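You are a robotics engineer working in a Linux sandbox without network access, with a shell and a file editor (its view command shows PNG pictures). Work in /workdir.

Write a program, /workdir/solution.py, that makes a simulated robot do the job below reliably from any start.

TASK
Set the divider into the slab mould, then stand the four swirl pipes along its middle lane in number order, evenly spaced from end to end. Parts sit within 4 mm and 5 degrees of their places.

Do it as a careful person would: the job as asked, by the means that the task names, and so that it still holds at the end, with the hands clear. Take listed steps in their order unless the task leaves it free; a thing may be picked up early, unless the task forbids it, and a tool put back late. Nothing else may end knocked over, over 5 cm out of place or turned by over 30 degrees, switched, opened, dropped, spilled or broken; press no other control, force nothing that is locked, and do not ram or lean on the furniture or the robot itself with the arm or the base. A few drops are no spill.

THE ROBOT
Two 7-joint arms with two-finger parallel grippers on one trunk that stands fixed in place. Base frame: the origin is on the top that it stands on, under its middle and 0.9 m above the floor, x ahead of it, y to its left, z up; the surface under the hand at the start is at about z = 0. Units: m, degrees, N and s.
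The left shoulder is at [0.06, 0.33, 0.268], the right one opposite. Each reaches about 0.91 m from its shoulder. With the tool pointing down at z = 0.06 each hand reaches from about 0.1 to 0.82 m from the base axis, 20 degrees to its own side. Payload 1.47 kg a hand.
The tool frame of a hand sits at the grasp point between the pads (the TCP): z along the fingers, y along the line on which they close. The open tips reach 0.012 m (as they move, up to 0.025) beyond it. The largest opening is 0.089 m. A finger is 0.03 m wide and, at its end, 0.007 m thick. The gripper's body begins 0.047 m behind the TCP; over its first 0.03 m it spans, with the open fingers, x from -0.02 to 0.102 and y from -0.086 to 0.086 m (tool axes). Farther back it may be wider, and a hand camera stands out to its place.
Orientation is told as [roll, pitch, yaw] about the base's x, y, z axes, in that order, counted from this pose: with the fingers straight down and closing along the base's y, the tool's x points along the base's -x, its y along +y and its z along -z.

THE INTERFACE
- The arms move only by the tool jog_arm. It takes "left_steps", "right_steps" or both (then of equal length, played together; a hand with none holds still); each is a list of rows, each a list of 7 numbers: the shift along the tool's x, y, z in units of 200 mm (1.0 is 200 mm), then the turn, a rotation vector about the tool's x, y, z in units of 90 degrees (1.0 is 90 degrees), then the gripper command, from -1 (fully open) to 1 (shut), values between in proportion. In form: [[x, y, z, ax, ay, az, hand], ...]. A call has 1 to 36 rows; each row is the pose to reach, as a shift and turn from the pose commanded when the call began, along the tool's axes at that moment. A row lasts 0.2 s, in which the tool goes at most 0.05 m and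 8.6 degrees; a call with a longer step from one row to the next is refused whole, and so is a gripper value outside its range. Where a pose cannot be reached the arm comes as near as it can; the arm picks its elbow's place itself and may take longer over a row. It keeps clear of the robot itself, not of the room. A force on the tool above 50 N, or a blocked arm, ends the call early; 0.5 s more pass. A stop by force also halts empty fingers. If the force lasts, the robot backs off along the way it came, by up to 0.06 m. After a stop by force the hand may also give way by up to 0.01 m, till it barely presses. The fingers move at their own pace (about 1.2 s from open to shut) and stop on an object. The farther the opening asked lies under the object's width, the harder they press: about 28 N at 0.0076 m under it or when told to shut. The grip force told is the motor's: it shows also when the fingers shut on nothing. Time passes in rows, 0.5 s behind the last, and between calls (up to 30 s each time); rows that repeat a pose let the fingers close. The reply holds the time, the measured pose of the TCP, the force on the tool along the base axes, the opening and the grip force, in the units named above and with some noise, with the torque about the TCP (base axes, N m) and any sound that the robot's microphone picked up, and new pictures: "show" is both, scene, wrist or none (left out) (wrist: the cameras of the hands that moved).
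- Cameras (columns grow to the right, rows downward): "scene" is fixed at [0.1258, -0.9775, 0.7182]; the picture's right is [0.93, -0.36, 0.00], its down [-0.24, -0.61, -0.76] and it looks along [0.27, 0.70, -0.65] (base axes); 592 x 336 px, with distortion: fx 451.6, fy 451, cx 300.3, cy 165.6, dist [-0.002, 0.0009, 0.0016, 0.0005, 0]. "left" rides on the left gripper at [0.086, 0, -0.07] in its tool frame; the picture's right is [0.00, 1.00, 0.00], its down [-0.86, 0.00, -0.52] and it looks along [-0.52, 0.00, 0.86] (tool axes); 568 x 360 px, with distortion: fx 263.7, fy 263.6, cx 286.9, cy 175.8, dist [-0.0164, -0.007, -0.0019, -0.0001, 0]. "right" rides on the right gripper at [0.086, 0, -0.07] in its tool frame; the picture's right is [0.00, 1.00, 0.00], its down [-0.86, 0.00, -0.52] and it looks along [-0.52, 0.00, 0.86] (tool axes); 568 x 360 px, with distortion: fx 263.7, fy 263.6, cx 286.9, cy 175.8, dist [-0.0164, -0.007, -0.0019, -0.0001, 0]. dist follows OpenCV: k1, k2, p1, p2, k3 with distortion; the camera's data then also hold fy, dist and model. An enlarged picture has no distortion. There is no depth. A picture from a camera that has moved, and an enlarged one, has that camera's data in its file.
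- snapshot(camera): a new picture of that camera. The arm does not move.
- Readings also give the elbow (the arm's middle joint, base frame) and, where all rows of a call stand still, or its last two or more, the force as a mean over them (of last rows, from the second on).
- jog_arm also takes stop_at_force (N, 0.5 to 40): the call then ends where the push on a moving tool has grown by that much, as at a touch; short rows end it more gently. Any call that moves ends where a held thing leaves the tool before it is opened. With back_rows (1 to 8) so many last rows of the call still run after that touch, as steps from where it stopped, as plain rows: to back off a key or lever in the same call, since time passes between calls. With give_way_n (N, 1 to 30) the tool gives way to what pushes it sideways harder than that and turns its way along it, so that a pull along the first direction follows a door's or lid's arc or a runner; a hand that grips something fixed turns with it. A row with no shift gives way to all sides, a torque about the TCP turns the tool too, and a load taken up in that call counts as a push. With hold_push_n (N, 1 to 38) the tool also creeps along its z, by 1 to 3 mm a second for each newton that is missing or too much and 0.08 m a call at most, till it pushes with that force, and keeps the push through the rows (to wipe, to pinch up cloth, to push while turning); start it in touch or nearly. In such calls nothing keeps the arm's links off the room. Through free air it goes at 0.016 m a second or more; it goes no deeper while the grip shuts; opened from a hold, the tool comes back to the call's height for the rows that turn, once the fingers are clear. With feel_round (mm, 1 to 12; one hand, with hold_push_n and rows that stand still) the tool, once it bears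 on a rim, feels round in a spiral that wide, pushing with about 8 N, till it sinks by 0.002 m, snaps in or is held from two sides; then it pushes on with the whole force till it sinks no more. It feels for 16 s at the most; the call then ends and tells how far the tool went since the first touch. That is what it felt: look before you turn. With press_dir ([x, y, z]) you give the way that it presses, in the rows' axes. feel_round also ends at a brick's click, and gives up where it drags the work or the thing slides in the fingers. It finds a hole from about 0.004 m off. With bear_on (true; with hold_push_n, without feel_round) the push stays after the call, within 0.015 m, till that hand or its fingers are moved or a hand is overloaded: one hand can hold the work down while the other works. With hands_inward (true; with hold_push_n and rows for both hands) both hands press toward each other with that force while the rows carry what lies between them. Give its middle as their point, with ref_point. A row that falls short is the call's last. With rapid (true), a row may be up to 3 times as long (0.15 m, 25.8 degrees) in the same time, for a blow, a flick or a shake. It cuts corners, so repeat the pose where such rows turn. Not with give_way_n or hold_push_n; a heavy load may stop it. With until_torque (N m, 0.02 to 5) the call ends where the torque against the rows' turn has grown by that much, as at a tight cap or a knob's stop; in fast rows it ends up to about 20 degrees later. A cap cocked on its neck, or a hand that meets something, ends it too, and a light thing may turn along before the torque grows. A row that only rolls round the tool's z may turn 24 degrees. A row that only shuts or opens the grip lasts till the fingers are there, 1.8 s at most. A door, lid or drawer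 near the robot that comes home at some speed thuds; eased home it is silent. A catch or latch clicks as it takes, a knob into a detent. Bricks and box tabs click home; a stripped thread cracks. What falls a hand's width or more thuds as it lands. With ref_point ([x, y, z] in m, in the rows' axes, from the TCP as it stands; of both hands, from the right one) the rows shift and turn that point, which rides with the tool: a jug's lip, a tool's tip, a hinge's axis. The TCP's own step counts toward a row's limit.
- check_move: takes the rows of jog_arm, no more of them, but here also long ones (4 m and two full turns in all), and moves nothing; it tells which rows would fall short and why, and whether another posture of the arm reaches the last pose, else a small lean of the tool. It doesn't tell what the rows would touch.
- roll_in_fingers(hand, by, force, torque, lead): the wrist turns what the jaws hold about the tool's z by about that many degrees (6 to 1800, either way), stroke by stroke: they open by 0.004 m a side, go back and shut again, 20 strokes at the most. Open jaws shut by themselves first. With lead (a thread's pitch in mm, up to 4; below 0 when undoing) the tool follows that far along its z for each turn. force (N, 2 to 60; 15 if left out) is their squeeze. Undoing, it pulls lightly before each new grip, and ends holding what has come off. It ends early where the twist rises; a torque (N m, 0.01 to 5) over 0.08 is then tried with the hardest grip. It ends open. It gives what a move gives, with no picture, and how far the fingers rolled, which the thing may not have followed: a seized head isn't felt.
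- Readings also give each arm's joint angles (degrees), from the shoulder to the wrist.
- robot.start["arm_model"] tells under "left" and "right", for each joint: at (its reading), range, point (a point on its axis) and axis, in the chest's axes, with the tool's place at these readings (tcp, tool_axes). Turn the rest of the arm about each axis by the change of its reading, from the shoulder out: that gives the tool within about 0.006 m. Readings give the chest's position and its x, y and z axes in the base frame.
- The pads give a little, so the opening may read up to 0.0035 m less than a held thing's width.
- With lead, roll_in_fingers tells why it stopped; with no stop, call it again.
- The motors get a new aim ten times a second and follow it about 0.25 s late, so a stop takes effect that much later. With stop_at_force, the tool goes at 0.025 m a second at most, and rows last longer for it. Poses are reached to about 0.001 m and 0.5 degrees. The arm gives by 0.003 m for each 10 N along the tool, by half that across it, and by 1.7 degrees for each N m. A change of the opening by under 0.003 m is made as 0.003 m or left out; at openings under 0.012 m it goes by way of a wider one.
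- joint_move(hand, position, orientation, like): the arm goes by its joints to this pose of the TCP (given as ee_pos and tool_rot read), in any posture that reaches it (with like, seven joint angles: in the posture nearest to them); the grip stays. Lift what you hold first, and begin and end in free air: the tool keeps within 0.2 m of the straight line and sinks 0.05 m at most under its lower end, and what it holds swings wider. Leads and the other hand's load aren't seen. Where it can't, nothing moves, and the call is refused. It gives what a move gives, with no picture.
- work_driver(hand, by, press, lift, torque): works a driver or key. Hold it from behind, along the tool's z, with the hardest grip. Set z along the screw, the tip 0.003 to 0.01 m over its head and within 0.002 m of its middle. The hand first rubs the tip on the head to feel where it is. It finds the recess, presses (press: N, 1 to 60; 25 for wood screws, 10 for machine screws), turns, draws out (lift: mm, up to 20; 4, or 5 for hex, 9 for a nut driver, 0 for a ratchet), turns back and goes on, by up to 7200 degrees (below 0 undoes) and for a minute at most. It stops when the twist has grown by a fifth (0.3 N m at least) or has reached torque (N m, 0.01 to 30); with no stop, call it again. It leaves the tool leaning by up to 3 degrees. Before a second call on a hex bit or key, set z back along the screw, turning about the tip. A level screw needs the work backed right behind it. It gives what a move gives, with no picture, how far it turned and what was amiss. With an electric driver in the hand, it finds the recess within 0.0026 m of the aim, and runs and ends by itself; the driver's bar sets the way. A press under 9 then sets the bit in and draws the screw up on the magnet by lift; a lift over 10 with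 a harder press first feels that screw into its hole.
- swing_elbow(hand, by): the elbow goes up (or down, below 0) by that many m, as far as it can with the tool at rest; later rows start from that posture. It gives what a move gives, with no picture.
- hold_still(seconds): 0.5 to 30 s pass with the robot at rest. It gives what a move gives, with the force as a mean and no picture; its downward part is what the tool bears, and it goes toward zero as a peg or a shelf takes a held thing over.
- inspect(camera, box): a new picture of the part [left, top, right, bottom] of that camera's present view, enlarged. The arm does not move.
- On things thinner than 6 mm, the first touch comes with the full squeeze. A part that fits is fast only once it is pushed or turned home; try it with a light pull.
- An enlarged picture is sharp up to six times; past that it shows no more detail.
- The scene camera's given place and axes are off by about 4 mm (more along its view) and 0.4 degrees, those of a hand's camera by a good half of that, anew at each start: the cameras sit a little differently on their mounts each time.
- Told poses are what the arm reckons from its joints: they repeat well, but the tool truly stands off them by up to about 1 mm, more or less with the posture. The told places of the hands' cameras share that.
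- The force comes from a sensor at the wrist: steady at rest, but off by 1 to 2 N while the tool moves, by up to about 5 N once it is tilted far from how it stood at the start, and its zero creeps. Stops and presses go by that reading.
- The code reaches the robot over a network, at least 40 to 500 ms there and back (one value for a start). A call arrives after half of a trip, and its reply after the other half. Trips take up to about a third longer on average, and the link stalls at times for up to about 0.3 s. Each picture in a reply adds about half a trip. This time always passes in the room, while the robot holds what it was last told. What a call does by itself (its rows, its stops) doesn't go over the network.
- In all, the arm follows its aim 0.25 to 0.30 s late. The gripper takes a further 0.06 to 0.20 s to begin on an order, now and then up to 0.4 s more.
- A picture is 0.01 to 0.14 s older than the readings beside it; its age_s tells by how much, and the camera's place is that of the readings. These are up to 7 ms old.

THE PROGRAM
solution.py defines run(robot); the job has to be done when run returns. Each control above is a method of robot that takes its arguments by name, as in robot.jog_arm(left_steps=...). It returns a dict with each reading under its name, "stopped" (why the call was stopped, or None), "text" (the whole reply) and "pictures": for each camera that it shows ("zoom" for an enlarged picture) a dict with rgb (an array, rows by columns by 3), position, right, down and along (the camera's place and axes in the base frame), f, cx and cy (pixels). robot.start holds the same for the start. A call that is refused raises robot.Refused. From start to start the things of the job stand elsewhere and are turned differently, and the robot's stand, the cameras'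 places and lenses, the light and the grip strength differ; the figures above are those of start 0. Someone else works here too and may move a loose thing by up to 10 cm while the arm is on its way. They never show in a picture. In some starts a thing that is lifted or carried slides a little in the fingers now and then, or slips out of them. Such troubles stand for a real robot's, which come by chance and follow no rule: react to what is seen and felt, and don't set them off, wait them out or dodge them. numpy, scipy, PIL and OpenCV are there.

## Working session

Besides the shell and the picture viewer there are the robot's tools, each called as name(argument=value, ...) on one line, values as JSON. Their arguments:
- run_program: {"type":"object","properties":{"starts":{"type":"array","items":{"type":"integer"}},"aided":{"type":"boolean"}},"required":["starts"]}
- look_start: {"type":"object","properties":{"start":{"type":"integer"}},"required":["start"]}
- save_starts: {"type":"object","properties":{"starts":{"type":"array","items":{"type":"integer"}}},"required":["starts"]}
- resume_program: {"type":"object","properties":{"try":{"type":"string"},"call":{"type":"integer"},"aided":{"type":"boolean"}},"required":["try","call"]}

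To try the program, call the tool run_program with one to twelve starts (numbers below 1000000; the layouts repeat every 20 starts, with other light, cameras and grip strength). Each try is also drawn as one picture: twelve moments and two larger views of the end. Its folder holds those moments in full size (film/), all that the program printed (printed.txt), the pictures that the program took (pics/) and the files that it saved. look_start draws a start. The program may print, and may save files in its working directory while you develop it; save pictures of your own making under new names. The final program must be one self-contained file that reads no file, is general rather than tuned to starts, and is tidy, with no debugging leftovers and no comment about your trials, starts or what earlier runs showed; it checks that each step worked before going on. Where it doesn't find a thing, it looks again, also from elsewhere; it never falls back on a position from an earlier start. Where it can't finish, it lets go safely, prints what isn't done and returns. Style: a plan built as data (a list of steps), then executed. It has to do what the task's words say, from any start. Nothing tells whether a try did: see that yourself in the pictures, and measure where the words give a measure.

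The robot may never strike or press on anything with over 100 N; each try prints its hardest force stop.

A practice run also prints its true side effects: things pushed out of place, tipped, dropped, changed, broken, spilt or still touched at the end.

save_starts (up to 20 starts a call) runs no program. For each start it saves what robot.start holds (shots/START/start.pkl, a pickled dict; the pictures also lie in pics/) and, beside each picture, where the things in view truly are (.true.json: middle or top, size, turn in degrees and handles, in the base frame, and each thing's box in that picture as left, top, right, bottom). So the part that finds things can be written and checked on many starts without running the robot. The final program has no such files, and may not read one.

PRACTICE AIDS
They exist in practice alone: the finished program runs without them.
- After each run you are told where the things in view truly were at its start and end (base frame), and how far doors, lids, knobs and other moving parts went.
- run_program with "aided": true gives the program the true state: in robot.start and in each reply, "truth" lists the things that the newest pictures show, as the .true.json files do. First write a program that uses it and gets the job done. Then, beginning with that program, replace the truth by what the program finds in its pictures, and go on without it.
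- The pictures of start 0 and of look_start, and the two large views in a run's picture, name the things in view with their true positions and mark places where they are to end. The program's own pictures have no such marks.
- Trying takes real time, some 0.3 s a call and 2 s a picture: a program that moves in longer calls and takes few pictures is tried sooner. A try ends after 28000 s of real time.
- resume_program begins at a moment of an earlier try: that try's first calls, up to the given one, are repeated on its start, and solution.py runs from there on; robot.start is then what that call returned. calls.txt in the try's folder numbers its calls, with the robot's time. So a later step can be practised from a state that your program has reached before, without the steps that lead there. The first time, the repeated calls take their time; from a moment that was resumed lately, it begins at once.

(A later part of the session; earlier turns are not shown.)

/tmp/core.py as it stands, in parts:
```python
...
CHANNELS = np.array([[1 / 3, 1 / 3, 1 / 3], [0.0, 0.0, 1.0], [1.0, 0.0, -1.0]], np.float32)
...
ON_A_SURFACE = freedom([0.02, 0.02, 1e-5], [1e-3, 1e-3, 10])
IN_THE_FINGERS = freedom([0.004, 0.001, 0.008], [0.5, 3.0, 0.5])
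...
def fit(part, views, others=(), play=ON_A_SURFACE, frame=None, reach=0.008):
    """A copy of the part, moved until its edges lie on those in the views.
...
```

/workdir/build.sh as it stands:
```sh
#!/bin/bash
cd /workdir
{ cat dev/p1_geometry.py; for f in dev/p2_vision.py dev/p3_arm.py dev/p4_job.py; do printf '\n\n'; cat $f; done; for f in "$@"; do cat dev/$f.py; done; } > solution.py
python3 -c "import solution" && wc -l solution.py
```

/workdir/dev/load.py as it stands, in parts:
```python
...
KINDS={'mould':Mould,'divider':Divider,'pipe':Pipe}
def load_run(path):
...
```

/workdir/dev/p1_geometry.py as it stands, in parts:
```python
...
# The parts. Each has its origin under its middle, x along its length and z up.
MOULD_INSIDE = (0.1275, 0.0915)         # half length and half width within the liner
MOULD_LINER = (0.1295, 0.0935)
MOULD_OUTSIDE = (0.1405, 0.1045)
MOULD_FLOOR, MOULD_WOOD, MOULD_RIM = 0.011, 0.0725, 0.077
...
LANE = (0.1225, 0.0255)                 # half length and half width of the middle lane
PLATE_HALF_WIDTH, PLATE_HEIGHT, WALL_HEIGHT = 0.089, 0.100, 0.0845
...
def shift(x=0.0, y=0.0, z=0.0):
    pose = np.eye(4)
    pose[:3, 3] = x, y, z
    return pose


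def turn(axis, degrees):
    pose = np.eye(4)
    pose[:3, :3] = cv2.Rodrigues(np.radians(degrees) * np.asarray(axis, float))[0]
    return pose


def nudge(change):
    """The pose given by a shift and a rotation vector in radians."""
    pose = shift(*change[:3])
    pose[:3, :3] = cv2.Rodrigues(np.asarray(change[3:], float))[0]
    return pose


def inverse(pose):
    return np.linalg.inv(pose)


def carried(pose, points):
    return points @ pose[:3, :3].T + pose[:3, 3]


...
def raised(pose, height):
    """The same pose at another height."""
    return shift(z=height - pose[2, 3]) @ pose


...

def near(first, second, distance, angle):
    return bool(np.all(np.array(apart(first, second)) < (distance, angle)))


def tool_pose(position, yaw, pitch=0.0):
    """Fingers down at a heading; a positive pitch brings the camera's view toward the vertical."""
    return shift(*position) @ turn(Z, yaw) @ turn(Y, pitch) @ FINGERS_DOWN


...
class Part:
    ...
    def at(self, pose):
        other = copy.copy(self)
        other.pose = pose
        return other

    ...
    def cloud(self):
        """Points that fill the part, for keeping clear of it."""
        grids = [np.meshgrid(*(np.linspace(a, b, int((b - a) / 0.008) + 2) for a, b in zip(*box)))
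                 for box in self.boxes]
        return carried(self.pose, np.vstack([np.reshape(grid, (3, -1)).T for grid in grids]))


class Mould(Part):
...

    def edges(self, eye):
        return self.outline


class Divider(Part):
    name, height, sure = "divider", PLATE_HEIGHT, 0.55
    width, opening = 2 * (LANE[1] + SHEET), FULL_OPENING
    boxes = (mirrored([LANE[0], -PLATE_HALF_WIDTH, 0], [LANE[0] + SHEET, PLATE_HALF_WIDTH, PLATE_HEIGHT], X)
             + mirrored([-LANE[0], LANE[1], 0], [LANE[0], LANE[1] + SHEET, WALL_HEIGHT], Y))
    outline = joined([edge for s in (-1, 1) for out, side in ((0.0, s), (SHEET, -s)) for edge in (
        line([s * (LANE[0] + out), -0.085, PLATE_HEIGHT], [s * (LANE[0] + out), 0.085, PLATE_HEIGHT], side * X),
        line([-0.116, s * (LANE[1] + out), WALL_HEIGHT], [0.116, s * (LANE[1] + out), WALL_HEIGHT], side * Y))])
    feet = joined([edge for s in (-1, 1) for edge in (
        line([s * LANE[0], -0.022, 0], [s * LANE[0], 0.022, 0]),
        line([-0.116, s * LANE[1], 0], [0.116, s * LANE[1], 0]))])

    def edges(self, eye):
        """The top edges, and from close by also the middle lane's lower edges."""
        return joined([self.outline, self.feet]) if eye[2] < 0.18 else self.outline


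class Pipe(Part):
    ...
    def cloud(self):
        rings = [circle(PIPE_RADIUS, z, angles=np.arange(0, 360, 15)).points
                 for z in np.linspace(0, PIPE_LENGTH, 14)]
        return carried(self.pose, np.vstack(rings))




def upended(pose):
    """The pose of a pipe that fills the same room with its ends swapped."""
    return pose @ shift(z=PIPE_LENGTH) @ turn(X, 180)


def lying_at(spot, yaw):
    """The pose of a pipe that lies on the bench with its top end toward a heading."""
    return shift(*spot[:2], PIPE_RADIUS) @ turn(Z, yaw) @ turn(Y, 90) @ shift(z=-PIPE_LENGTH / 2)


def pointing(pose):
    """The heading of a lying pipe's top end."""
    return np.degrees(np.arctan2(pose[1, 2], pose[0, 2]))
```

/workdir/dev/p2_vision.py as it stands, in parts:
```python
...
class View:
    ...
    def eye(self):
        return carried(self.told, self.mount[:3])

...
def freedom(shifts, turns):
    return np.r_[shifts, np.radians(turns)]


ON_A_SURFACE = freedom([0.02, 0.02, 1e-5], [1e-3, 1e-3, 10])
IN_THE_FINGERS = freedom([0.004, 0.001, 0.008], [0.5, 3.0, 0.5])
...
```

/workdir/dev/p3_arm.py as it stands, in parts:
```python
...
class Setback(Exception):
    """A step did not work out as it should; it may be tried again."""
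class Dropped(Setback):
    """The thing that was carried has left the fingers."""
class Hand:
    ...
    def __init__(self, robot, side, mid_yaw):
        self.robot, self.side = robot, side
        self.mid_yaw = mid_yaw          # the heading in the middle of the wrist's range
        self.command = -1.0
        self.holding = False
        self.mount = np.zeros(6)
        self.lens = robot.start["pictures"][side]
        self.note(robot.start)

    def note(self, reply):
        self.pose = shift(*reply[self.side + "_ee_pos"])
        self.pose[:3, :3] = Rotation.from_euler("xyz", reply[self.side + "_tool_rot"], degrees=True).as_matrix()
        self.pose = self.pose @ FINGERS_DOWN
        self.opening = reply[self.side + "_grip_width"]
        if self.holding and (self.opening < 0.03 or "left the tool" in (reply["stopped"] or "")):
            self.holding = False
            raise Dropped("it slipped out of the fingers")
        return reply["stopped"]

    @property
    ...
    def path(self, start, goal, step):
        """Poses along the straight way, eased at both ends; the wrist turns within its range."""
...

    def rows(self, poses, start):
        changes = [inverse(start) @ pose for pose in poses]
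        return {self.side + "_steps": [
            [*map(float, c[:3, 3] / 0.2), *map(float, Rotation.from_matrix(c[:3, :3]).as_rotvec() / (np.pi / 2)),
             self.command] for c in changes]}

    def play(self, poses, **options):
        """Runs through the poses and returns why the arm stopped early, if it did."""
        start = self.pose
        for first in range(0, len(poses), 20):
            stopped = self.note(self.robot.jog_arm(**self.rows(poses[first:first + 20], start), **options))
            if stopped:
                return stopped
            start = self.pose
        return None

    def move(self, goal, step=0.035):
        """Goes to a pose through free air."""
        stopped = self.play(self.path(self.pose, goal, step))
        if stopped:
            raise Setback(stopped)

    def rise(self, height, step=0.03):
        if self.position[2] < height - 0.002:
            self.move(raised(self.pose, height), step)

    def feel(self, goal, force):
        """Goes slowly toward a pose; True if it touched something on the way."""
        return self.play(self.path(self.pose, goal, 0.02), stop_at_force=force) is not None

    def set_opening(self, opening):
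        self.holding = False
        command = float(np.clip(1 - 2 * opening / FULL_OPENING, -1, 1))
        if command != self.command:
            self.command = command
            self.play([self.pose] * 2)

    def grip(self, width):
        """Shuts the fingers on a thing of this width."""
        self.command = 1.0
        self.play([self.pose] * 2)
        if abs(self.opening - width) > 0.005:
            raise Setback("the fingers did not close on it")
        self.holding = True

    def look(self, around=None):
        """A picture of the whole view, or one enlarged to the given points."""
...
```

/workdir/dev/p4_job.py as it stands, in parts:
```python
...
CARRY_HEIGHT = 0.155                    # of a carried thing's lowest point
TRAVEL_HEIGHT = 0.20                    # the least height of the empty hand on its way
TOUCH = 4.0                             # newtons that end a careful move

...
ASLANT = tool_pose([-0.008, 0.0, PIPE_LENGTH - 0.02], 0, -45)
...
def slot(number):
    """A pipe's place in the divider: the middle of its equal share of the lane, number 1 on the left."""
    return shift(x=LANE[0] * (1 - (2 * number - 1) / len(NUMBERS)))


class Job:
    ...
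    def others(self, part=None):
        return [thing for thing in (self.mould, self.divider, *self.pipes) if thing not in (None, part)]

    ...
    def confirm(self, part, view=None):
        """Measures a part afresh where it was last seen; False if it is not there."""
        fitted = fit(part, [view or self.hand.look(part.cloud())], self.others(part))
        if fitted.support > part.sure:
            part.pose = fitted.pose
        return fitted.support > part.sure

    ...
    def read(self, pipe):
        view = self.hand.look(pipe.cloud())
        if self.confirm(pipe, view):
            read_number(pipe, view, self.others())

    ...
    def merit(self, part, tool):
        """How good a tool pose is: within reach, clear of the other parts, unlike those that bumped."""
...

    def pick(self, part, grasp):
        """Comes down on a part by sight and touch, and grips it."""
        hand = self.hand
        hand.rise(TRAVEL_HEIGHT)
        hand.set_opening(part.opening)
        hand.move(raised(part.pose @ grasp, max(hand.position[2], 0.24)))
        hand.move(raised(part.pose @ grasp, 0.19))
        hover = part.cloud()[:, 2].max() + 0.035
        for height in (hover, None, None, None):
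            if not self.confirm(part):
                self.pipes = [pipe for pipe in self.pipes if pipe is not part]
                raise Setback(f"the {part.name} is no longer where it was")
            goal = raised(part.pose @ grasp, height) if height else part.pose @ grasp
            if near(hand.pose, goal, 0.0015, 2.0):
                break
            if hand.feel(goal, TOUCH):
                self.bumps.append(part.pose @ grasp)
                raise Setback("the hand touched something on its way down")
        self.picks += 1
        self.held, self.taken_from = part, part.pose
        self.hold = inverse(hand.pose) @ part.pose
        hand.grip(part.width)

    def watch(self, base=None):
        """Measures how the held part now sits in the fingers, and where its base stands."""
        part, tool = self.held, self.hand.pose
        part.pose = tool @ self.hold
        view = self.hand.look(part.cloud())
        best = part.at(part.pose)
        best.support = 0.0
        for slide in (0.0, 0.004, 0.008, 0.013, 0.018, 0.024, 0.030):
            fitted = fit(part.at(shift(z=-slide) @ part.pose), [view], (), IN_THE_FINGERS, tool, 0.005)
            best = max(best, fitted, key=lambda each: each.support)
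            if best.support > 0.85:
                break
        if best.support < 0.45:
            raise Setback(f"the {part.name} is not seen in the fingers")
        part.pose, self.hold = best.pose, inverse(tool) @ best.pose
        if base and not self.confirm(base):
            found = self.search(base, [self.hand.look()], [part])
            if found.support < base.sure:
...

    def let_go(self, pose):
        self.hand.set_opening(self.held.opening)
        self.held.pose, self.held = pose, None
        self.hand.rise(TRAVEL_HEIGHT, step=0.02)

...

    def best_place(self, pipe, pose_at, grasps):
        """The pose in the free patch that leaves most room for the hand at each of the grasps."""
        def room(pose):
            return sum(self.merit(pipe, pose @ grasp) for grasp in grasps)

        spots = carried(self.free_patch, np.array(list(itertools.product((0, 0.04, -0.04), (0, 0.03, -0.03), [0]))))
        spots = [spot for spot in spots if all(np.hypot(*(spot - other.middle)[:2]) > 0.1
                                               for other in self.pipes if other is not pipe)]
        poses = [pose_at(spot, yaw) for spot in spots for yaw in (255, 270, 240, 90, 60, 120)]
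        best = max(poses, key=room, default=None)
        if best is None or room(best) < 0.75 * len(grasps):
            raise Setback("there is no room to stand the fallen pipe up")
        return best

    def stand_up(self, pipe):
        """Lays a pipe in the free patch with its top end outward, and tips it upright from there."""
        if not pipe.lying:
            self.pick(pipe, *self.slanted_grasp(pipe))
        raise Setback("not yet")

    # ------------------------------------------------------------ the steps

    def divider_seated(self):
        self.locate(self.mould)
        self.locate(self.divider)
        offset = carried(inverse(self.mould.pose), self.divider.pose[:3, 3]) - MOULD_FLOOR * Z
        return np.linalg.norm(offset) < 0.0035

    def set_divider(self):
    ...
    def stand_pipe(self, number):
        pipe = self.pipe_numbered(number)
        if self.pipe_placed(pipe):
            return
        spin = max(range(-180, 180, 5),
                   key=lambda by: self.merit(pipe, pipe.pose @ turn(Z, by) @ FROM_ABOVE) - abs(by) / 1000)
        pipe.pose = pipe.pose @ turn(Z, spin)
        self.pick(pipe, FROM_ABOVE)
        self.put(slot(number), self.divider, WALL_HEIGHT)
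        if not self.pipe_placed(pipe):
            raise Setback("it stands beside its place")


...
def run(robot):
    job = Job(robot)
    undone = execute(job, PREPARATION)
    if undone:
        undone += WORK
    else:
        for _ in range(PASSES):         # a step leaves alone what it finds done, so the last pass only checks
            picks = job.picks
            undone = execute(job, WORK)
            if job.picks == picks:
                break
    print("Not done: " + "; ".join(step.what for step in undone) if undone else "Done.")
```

```bash
cd /workdir; cat > dev/t8.py <<'EOF'
from load import *
np.set_printoptions(suppress=True,linewidth=200)
s,log,fits,V=load_run('runs/009_start0')
print('mount',fits[-1][7]*[1000,1000,1000,57,57,57])
names={'mould':'slab mould','divider':'mould divider'}
for label,tf in (('log',lambda a:np.log(a+12)),('raw',lambda a:a/100),('lin',lambda a:(a/130)**2.2)):
    res={}
    done=set()
    for n,who,name,p0,p1,sup,oth,m in fits:
        if sup<0.7 or n in done or n>400 or not who.startswith(('watch','confirm')): continue
        done.add(n); v=V[n]
        a=v.rgb.astype(np.float32)
        v.channels=np.ascontiguousarray((cv2.GaussianBlur(tf(a),(0,0),0.9))@CHANNELS.T)
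        held=who.startswith('watch')
        f=fit(KINDS[name](p1),[v],[KINDS[k](p) for k,p in oth],IN_THE_FINGERS if held else ON_A_SURFACE,v.tool if held else None,0.004)
        t=[t for t in v.truth if t['name']==names[name]]
        if not t: continue
        res.setdefault((who,name,round(v.tool[2,3]/0.03)*3),[]).append(np.r_[(f.middle-t[0]['centre'])*1000,f.support])
    print(label)
    for k,e in sorted(res.items()): print('  ',k,len(e),np.median(e,0).round(2),np.std(e,0).round(2))
EOF
python3 dev/t8.py
```

```text
mount [ 1.59084661 -0.45214477  1.2210005  -0.10145829 -0.51511741  0.03486921]
log
   ('confirm<locate', 'divider', 24) 11 [-0.63  0.76  0.    0.81] [0.31 0.32 0.   0.01]
   ('confirm<pick', 'divider', 6) 15 [-0.33  2.32  0.    0.79] [0.32 0.41 0.   0.01]
   ('confirm<pick', 'divider', 12) 7 [-0.52  1.02  0.    0.86] [0.16 0.45 0.   0.04]
   ('confirm<pick', 'divider', 15) 1 [-0.88  0.66  0.    0.97] [0. 0. 0. 0.]
   ('confirm<pick', 'divider', 18) 7 [-0.82  1.03  0.    0.92] [0.32 0.46 0.   0.13]
   ('confirm<watch', 'mould', 15) 12 [-0.48 -0.41 -0.5   0.77] [0.11 0.23 0.   0.08]
   ('confirm<watch', 'mould', 18) 4 [-0.55 -0.62 -0.5   0.85] [0.06 0.14 0.   0.04]
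   ('confirm<watch', 'mould', 21) 6 [-0.81 -1.35 -0.5   0.98] [0.22 0.18 0.   0.02]
   ('watch<bring', 'divider', 9) 5 [-0.68  0.16  0.37  0.85] [0.36 0.28 0.22 0.01]
   ('watch<bring', 'divider', 15) 32 [-0.82  0.3   0.43  0.94] [0.38 0.39 0.3  0.03]
   ('watch<bring', 'divider', 18) 4 [-0.77  0.88  0.4   0.96] [0.15 0.9  0.27 0.01]
   ('watch<carry', 'divider', 21) 9 [-0.96  1.39  0.59  0.93] [0.43 0.38 0.3  0.01]
   ('watch<put', 'divider', 21) 9 [-0.65  0.43  0.77  0.94] [0.41 0.49 0.38 0.01]
raw
   ('confirm<locate', 'divider', 24) 11 [-0.64  0.69  0.    0.8 ] [0.31 0.33 0.   0.01]
   ('confirm<pick', 'divider', 6) 15 [-0.34  2.2   0.    0.77] [0.33 0.41 0.   0.02]
   ('confirm<pick', 'divider', 12) 7 [-0.51  1.03  0.    0.92] [0.16 0.36 0.   0.05]
   ('confirm<pick', 'divider', 15) 1 [-0.88  0.63  0.    1.  ] [0. 0. 0. 0.]
   ('confirm<pick', 'divider', 18) 7 [-0.84  1.22  0.    0.95] [0.33 0.42 0.   0.11]
   ('confirm<watch', 'mould', 15) 12 [-0.63 -0.12 -0.5   0.75] [0.1  0.3  0.   0.12]
   ('confirm<watch', 'mould', 18) 4 [-0.66 -0.53 -0.5   0.87] [0.07 0.15 0.   0.07]
   ('confirm<watch', 'mould', 21) 6 [-0.81 -1.29 -0.5   0.98] [0.18 0.2  0.   0.01]
   ('watch<bring', 'divider', 9) 5 [-0.68 -0.28  0.46  0.85] [0.36 0.27 0.21 0.01]
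   ('watch<bring', 'divider', 15) 32 [-0.84  0.3   0.43  0.94] [0.38 0.38 0.3  0.04]
   ('watch<bring', 'divider', 18) 4 [-0.78  0.85  0.4   0.96] [0.16 0.92 0.27 0.01]
   ('watch<carry', 'divider', 21) 9 [-0.98  1.26  0.55  0.92] [0.42 0.32 0.29 0.08]
   ('watch<put', 'divider', 21) 9 [-0.65  0.41  0.75  0.94] [0.41 0.49 0.38 0.01]
lin
   ('confirm<locate', 'divider', 24) 11 [-0.66  0.64  0.    0.78] [0.31 0.35 0.   0.02]
   ('confirm<pick', 'divider', 6) 15 [-0.34  1.44  0.    0.73] [0.33 0.4  0.   0.04]
   ('confirm<pick', 'divider', 12) 7 [-0.5   1.06  0.    0.99] [0.17 0.3  0.   0.03]
   ('confirm<pick', 'divider', 15) 1 [-0.88  0.61  0.    1.  ] [0. 0. 0. 0.]
   ('confirm<pick', 'divider', 18) 7 [-0.84  1.17  0.    0.95] [0.33 0.39 0.   0.04]
   ('confirm<watch', 'mould', 15) 12 [-0.54  0.03 -0.5   0.66] [0.11 0.47 0.   0.12]
   ('confirm<watch', 'mould', 18) 4 [-0.54 -0.05 -0.5   0.71] [0.11 0.44 0.   0.05]
   ('confirm<watch', 'mould', 21) 6 [-0.7  -1.01 -0.5   0.94] [0.25 0.24 0.   0.12]
   ('watch<bring', 'divider', 9) 5 [-0.69 -0.56  0.61  0.7 ] [0.36 0.21 0.21 0.14]
   ('watch<bring', 'divider', 15) 32 [-0.86  0.19  0.42  0.96] [0.38 0.41 0.31 0.03]
   ('watch<bring', 'divider', 18) 4 [-0.8   0.8   0.39  0.97] [0.15 0.88 0.27 0.01]
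   ('watch<carry', 'divider', 21) 9 [-1.    1.27  0.55  0.85] [0.42 0.35 0.28 0.08]
   ('watch<put', 'divider', 21) 9 [-0.67  0.16  0.73  0.94] [0.41 0.47 0.37 0.02]
```

```bash
cd /workdir; python3 - <<'EOF'
def sub(f,pairs):
    p=open(f).read()
    for a,b in pairs:
        assert a in p,(f,a)
        p=p.replace(a,b)
    open(f,'w').write(p)
def between(f,a,b,new):
    p=open(f).read(); i=p.index(a); j=p.index(b,i); open(f,'w').write(p[:i]+new+p[j:])
sub('dev/p1_geometry.py',[("MOULD_INSIDE = (0.1275, 0.0915)  ","MOULD_INSIDE = (0.1272, 0.0910)  "),("(0.1405, 0.1045)","(0.140, 0.105)"),
 ('"divider", PLATE_HEIGHT, 0.55','"divider", PLATE_HEIGHT, 0.45'),
 ('''    def edges(self, eye):
        """The top edges''','''    def close_up(self):
        """Points round the foot of the far end plate, which tells the divider's place lengthwise."""
        return carried(self.pose, np.array([[LANE[0], -0.03, 0.01], [LANE[0], 0.03, -0.03]]))

    def edges(self, eye):
        """The top edges'''),
 ('''    def edges(self, eye):
        """The two flanks''','''    def close_up(self):
        return self.cloud()

    def edges(self, eye):
        """The two flanks'''),
 ])
sub('dev/p2_vision.py',[("ON_A_SURFACE = freedom([0.02, 0.02, 1e-5], [1e-3, 1e-3, 10])","ON_A_SURFACE = freedom([0.003, 0.003, 1e-5], [1e-3, 1e-3, 3.0])")])
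sub('dev/p3_arm.py',[("        self.note(robot.start)\n","        self.note(robot.start)\n        self.aim = self.pose            # the pose last commanded; the arm scatters a little about it\n"),
 ('''        if self.holding and (self.opening < 0.03 or "left the tool" in (reply["stopped"] or "")):
            self.holding = False
            raise Dropped("it slipped out of the fingers")
        return reply["stopped"]
''',''),
 ("self.path(self.pose, goal","self.path(self.aim, goal"),("raised(self.pose, height)","raised(self.aim, height)"),("[self.pose] * 2","[self.aim] * 2")])
between('dev/p3_arm.py','    def rows(','    def move(','''    def row(self, pose):
        change = inverse(self.aim) @ pose
        twist = Rotation.from_matrix(change[:3, :3]).as_rotvec(degrees=True)
        return [*map(float, change[:3, 3] / 0.2), *map(float, twist / 90), self.command]

    def play(self, poses, **options):
        """Runs through the poses and returns why the arm stopped early, if it did."""
        for first in range(0, len(poses), 20):
            batch = poses[first:first + 20]
            reply = self.robot.jog_arm(**{self.side + "_steps": [self.row(pose) for pose in batch]}, **options)
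            self.note(reply)
            arrived = not reply["stopped"] and near(batch[-1], self.pose, 0.0025, 1.5)
            self.aim = blend(batch[-1], self.pose, 0.2) if arrived else self.pose
            if self.holding and (self.opening < 0.03 or "left the tool" in (reply["stopped"] or "")):
                self.holding = False
                raise Dropped("it slipped out of the fingers")
            if reply["stopped"]:
                return reply["stopped"]
            if not arrived and first + 20 < len(poses):
                return self.play(self.path(self.aim, poses[-1], 0.025), **options) if first else None
        return None

''')
# simpler: a path is played in one call when it fits, else in halves
between('dev/p3_arm.py','    def play(','    def move(','''    def play(self, poses, **options):
        """Runs through up to 36 poses and returns why the arm stopped early, if it did."""
        reply = self.robot.jog_arm(**{self.side + "_steps": [self.row(pose) for pose in poses]}, **options)
        self.note(reply)
        arrived = not reply["stopped"] and near(poses[-1], self.pose, 0.0025, 1.5)
        self.aim = blend(poses[-1], self.pose, 0.2) if arrived else self.pose
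        if self.holding and (self.opening < 0.03 or "left the tool" in (reply["stopped"] or "")):
            self.holding = False
            raise Dropped("it slipped out of the fingers")
        return reply["stopped"]

''')
between('dev/p3_arm.py','    def move(','    def rise(','''    def move(self, goal, step=0.035):
        """Goes to a pose through free air."""
        poses = self.path(self.aim, goal, step)
        if len(poses) > 36:
            self.move(poses[len(poses) // 2], step)
            poses = self.path(self.aim, goal, step)[:36]
        stopped = self.play(poses)
        if stopped:
            raise Setback(stopped)

''')
sub('dev/p1_geometry.py',[('def near(first','''def blend(first, second, share):
    change = inverse(first) @ second
    return first @ nudge(share * np.r_[change[:3, 3], Rotation.from_matrix(change[:3, :3]).as_rotvec()])


def near(first''')])
between('dev/p4_job.py','    def pick(','    def let_go(','''    def pick(self, part, grasp):
        """Comes down on a part by sight and touch, and grips it."""
        hand = self.hand
        hand.rise(TRAVEL_HEIGHT)
        hand.set_opening(part.opening)
        hand.move(raised(part.pose @ grasp, TRAVEL_HEIGHT))
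        for height in (part.cloud()[:, 2].max() + 0.03, (part.pose @ grasp)[2, 3]):
            if not self.confirm(part):
                self.pipes = [pipe for pipe in self.pipes if pipe is not part]
                raise Setback(f"the {part.name} is no longer where it was")
            if hand.feel(raised(part.pose @ grasp, height), TOUCH):
                self.bumps.append(part.pose @ grasp)
                raise Setback("the hand touched something on its way down")
        if not near(hand.pose, part.pose @ grasp, 0.003, 3.0):
            self.bumps.append(part.pose @ grasp)
            raise Setback(f"the hand does not reach the {part.name}")
        self.picks += 1
        self.held, self.taken_from, self.hold = part, part.pose, inverse(hand.pose) @ part.pose
        hand.grip(part.width)

    def watch(self, base=None):
        """Measures how the held part now sits in the fingers, and where its base stands."""
        part, tool = self.held, self.hand.pose
        part.pose = tool @ self.hold
        views = [self.hand.look(), self.hand.look(part.close_up())]
        fits = []
        for slide in (0.0, 0.004, 0.008, 0.013, 0.018, 0.024, 0.030):
            fits.append(fit(part.at(shift(z=-slide) @ part.pose), views, (), IN_THE_FINGERS, tool, 0.005))
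            if fits[-1].support > 0.8:
                break
        best = max(fits, key=lambda fitted: fitted.support)
        if best.support > 0.3:
            part.pose, self.hold = best.pose, inverse(tool) @ best.pose
        if base:
            fitted = fit(base, views, self.others(base), reach=0.004)
            if fitted.support < base.sure / 2:
                raise Setback(f"the {base.name} is no longer where it was")
            if fitted.support > base.sure:
                base.pose = fitted.pose

    def carry(self, place):
        """Lifts the held part clear of everything and brings it over a place."""
        def lifted(pose):
            return shift(z=CARRY_HEIGHT - self.held.at(pose).cloud()[:, 2].min()) @ pose @ inverse(self.hold)

        self.hand.rise(lifted(self.held.pose)[2, 3], step=0.012)
        self.watch()
        self.hand.rise(max(lifted(self.held.pose)[2, 3], lifted(place)[2, 3]), step=0.012)
        self.hand.move(lifted(place), step=0.025)

    def put(self, place, base=None, rim=0.0):
        """Lowers the held part to a place on a base (else on the bench), past a rim, and lets go."""
        def wanted(above):
            return shift(z=above) @ (base.pose if base else np.eye(4)) @ place @ shift(*aside)

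        def lower(above):
            return self.hand.feel(wanted(above) @ inverse(self.hold), TOUCH)

        def line_up(above, base):
            for _ in range(3):
                touched = lower(above)
                self.watch(base)
                if touched or near(self.hand.aim @ self.hold, wanted(above), 0.0007, 0.7):
                    break
            return near(self.held.pose, wanted(above), 0.002, 2.0)

        aside = (0.0, 0.0)
        self.carry(wanted(0.0))
        for aside in SECOND_TRIES:
            if line_up(rim + 0.016, base):
                if line_up(0.003, None) or near(self.held.pose, wanted(0.0), 0.002, 2.0):
                    lower(-0.0015)
                    self.let_go(wanted(0.0))
                    return
            self.hand.rise((wanted(rim + 0.016) @ inverse(self.hold))[2, 3], step=0.012)
        raise Setback(f"the {self.held.name} does not go into its place")

''')
sub('dev/p4_job.py',[("TOUCH = 4.0 ","SECOND_TRIES = 0.001 * np.array([(0, 0), (1, 0), (-1, 0), (0, 1.5), (0, -1.5), (2, 0), (-2, 0)])\nTOUCH = 4.0 "),
 ("self.put(slot(number), self.divider, WALL_HEIGHT)","self.put(slot(number), self.divider, PLATE_HEIGHT)"),
 ("            if job.picks == picks:","            if job.picks == picks or any(step.vital for step in undone):")])
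between('dev/p4_job.py','    def best_place(','    # ------------------------------------------------------------ the steps','''    def best(self, pipe, options, tool_for):
        """The first of the options that leaves the hand most room."""
        merits = [self.merit(pipe, tool_for(option)) for option in options]
        if max(merits, default=0.0) < 0.3:
            raise Setback("the hand has no room at the fallen pipe")
        return options[int(np.argmax(merits))]

    def free_place(self, pipe, pose_at, yaws):
        """A pose in the free patch at which the hand can hold the pipe aslant."""
        spots = carried(self.free_patch, np.array([*itertools.product((0, 0.04, -0.04), (0, 0.03, -0.03), [0])]))
        spots = [spot for spot in spots
                 if all(np.hypot(*(spot - other.middle)[:2]) > 0.1 for other in self.pipes if other is not pipe)]
        return self.best(pipe, [pose_at(spot, yaw) for spot in spots for yaw in yaws], lambda pose: pose @ ASLANT)

    def stand_up(self, pipe):
        """Lays a pipe in the free patch with its top end outward, and tips it upright from there."""
        outward = (255, 270, 240, 225)
        if not pipe.lying:
            foot = pipe.middle * [1, 1, 0]
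            pipe.pose = self.best(pipe, [shift(*foot) @ turn(Z, yaw) for yaw in (90, 270, 60, 240, 120, 210)],
                                  lambda pose: pose @ ASLANT)
            place = self.free_place(pipe, lying_at, outward)
            self.pick(pipe, ASLANT)
            self.put(place)
            pipe.pose = upended(pipe.pose)

        pipe.pose = lying_at(pipe.middle, pointing(pipe.pose))
        place = self.free_place(pipe, lying_at, outward)
        if not near(pipe.pose, place, 0.03, 20):
            grasps = [turn(Y, -90) @ shift(along, 0, 0.005) @ tool_pose(0 * X, side, pitch)
                      for pitch in (0, 20, 40) for along in (0.055, 0.035, 0.075, 0.018, 0.092) for side in (0, 180)]
            self.pick(pipe, self.best(pipe, grasps, lambda grasp: pipe.pose @ grasp))
            self.put(place)

        place = self.free_place(pipe, lambda spot, yaw: shift(*spot) @ turn(Z, yaw), (270, 240, 90, 60, 120))
        self.pick(pipe, ASLANT)
        self.put(place)
        pipe.number = None

''')
EOF
./build.sh rec; rm -f trace.txt
```

```text
1146 solution.py
```

run_program(starts=[0], aided=true)

```text
start 0: the program ran to its end; ended at 85 s after 49 calls; force stops 0; side effects: none; picture: runs/010_start0/film.png
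truly, at the start (base frame, m): mould divider middle [0.472, -0.565, 0.05], turned -90.0 degrees; swirl pipe middle [0.415, -0.376, 0.055], turned -95.0 degrees; swirl pipe middle [0.48, -0.392, 0.055], turned -102.0 degrees; swirl pipe middle [0.589, -0.328, 0.055], turned -61.0 degrees; swirl pipe middle [0.675, -0.355, 0.055], turned 36.0 degrees; silicone spatula middle [0.383, 0.092, 0.108], turned 130.0 degrees; spray head middle [0.215, -0.165, 0.149], slid to -0.0 (shut 0.0, open 0.007); lye jug middle [0.41, -0.228, 0.068], turned 110.0 degrees; slab mould middle [0.265, -0.45, 0.039], turned -90.0 degrees; mixing bowl middle [0.355, 0.146, 0.076], turned -41.0 degrees; alcohol spray middle [0.215, -0.165, 0.067], turned -90.0 degrees; white work mat middle [0.474, 0.155, 0.001], turned -90.0 degrees; fragrance jar middle [0.622, 0.19, 0.046], turned -78.0 degrees; jar lid middle [0.65, -0.235, 0.007], turned -90.0 degrees
truly, at the end (base frame, m): mould divider middle [0.266, -0.45, 0.061], turned -90.0 degrees; swirl pipe middle [0.415, -0.376, 0.055], turned -95.0 degrees; swirl pipe middle [0.48, -0.392, 0.055], turned -102.0 degrees; swirl pipe middle [0.589, -0.328, 0.055], turned -61.0 degrees; swirl pipe middle [0.675, -0.355, 0.055], turned 36.0 degrees; lye jug middle [0.41, -0.228, 0.068], turned 110.0 degrees; silicone spatula middle [0.383, 0.092, 0.108], turned 130.0 degrees; mixing bowl middle [0.355, 0.146, 0.076], turned -41.0 degrees; spray head middle [0.215, -0.165, 0.149], slid to -0.0 (shut 0.0, open 0.007); jar lid middle [0.65, -0.235, 0.007], turned -90.0 degrees; dial middle [0.735, -0.245, 0.048], turned to 0.0 degrees (shut 0.0, open 355.0); slab mould middle [0.265, -0.45, 0.039], turned -90.0 degrees; alcohol spray middle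 [0.215, -0.165, 0.067], turned -90.0 degrees; white work mat middle [0.474, 0.155, 0.001], turned -90.0 degrees; kitchen timer middle [0.735, -0.245, 0.017], turned -80.0 degrees; cup of gold colourant middle [0.362, 0.473, 0.029], turned -90.0 degrees
truly, parts that move: spray head slides from 0 (shut) to 7 (open) mm: -0 at the start, -0 to -0 on the way, -0 at the end; dial turns from 0 (shut) to 355 (open) degrees: 0 at the start, 0 to 0 on the way, 0 at the end
File "solution.py", line 1062, in attempt
    step.action(job, *step.arguments)
    ~~~~~~~~~~~^^^^^^^^^^^^^^^^^^^^^^
  File "solution.py", line 1032, in stand_pipe
    pipe = self.pipe_numbered(number)
  File "solution.py", line 1132, in g
    return f(self, *a, **k)
  File "solution.py", line 838, in pipe_numbered
    self.find_pipes()
    ~~~~~~~~~~~~~~~^^
  File "solution.py", line 1132, in g
    return f(self, *a, **k)
  File "solution.py", line 792, in find_pipes
    pipe = fit(guess, [view], self.others())
  File "solution.py", line 1124, in fit
    _say('  fit', who, part.name, np.round(f.middle, 4), 'lying' * getattr(f, 'lying', 0), 'sup %.2f moved %.1f' % (f.support, 1000 * np.linalg.norm(f.middle - part.middle)), _err(f))
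                                                         ~~~~~~~~^~~~~~~~~~~~~~~~~~~~~~~~
TypeError: can't multiply sequence by non-int of type 'numpy.bool'

clock 85 cpu 4 calls 49
```

```bash
cd /workdir; sed -i "s/'lying' \* getattr(f, 'lying', 0)/'lying' * bool(getattr(f, 'lying', 0))/" dev/rec.py; ./build.sh rec; rm -f trace.txt
```

```text
1146 solution.py
```

run_program(starts=[0], aided=true)

```text
start 0: the program ran to its end; ended at 396 s after 231 calls; force stops 0; side effects: none; picture: runs/011_start0/film.png
truly, at the start (base frame, m): mould divider middle [0.472, -0.565, 0.05], turned -90.0 degrees; swirl pipe middle [0.415, -0.376, 0.055], turned -95.0 degrees; swirl pipe middle [0.48, -0.392, 0.055], turned -102.0 degrees; swirl pipe middle [0.589, -0.328, 0.055], turned -61.0 degrees; swirl pipe middle [0.675, -0.355, 0.055], turned 36.0 degrees; silicone spatula middle [0.383, 0.092, 0.108], turned 130.0 degrees; spray head middle [0.215, -0.165, 0.149], slid to -0.0 (shut 0.0, open 0.007); lye jug middle [0.41, -0.228, 0.068], turned 110.0 degrees; slab mould middle [0.265, -0.45, 0.039], turned -90.0 degrees; mixing bowl middle [0.355, 0.146, 0.076], turned -41.0 degrees; alcohol spray middle [0.215, -0.165, 0.067], turned -90.0 degrees; white work mat middle [0.474, 0.155, 0.001], turned -90.0 degrees; fragrance jar middle [0.622, 0.19, 0.046], turned -78.0 degrees; jar lid middle [0.65, -0.235, 0.007], turned -90.0 degrees
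truly, at the end (base frame, m): mould divider middle [0.265, -0.451, 0.061], turned -90.0 degrees; swirl pipe middle [0.266, -0.359, 0.066], turned -91.0 degrees; swirl pipe middle [0.266, -0.419, 0.066], turned -91.0 degrees; swirl pipe middle [0.265, -0.482, 0.066], turned -91.0 degrees; swirl pipe middle [0.265, -0.543, 0.066], turned -91.0 degrees; slab mould middle [0.265, -0.45, 0.039], turned -90.0 degrees; spray head middle [0.215, -0.165, 0.149], slid to -0.0 (shut 0.0, open 0.007); lye jug middle [0.41, -0.228, 0.068], turned 110.0 degrees; silicone spatula middle [0.383, 0.092, 0.108], turned 130.0 degrees; alcohol spray middle [0.215, -0.165, 0.067], turned -90.0 degrees; mixing bowl middle [0.355, 0.146, 0.076], turned -41.0 degrees; white work mat middle [0.474, 0.155, 0.001], turned -90.0 degrees; gold-taped pouring jug middle [0.23, 0.486, 0.058], turned -12.0 degrees
truly, parts that move: spray head slides from 0 (shut) to 7 (open) mm: -0 at the start, -0 to -0 on the way, -0 at the end; dial turns from 0 (shut) to 355 (open) degrees: 0 at the start, 0 to 0 on the way, 0 at the end
stand pipe 4 in the middle lane: it slipped out of the fingers
stand pipe 4 in the middle lane: it slipped out of the fingers
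Done.
clock 395 cpu 11 calls 231
```

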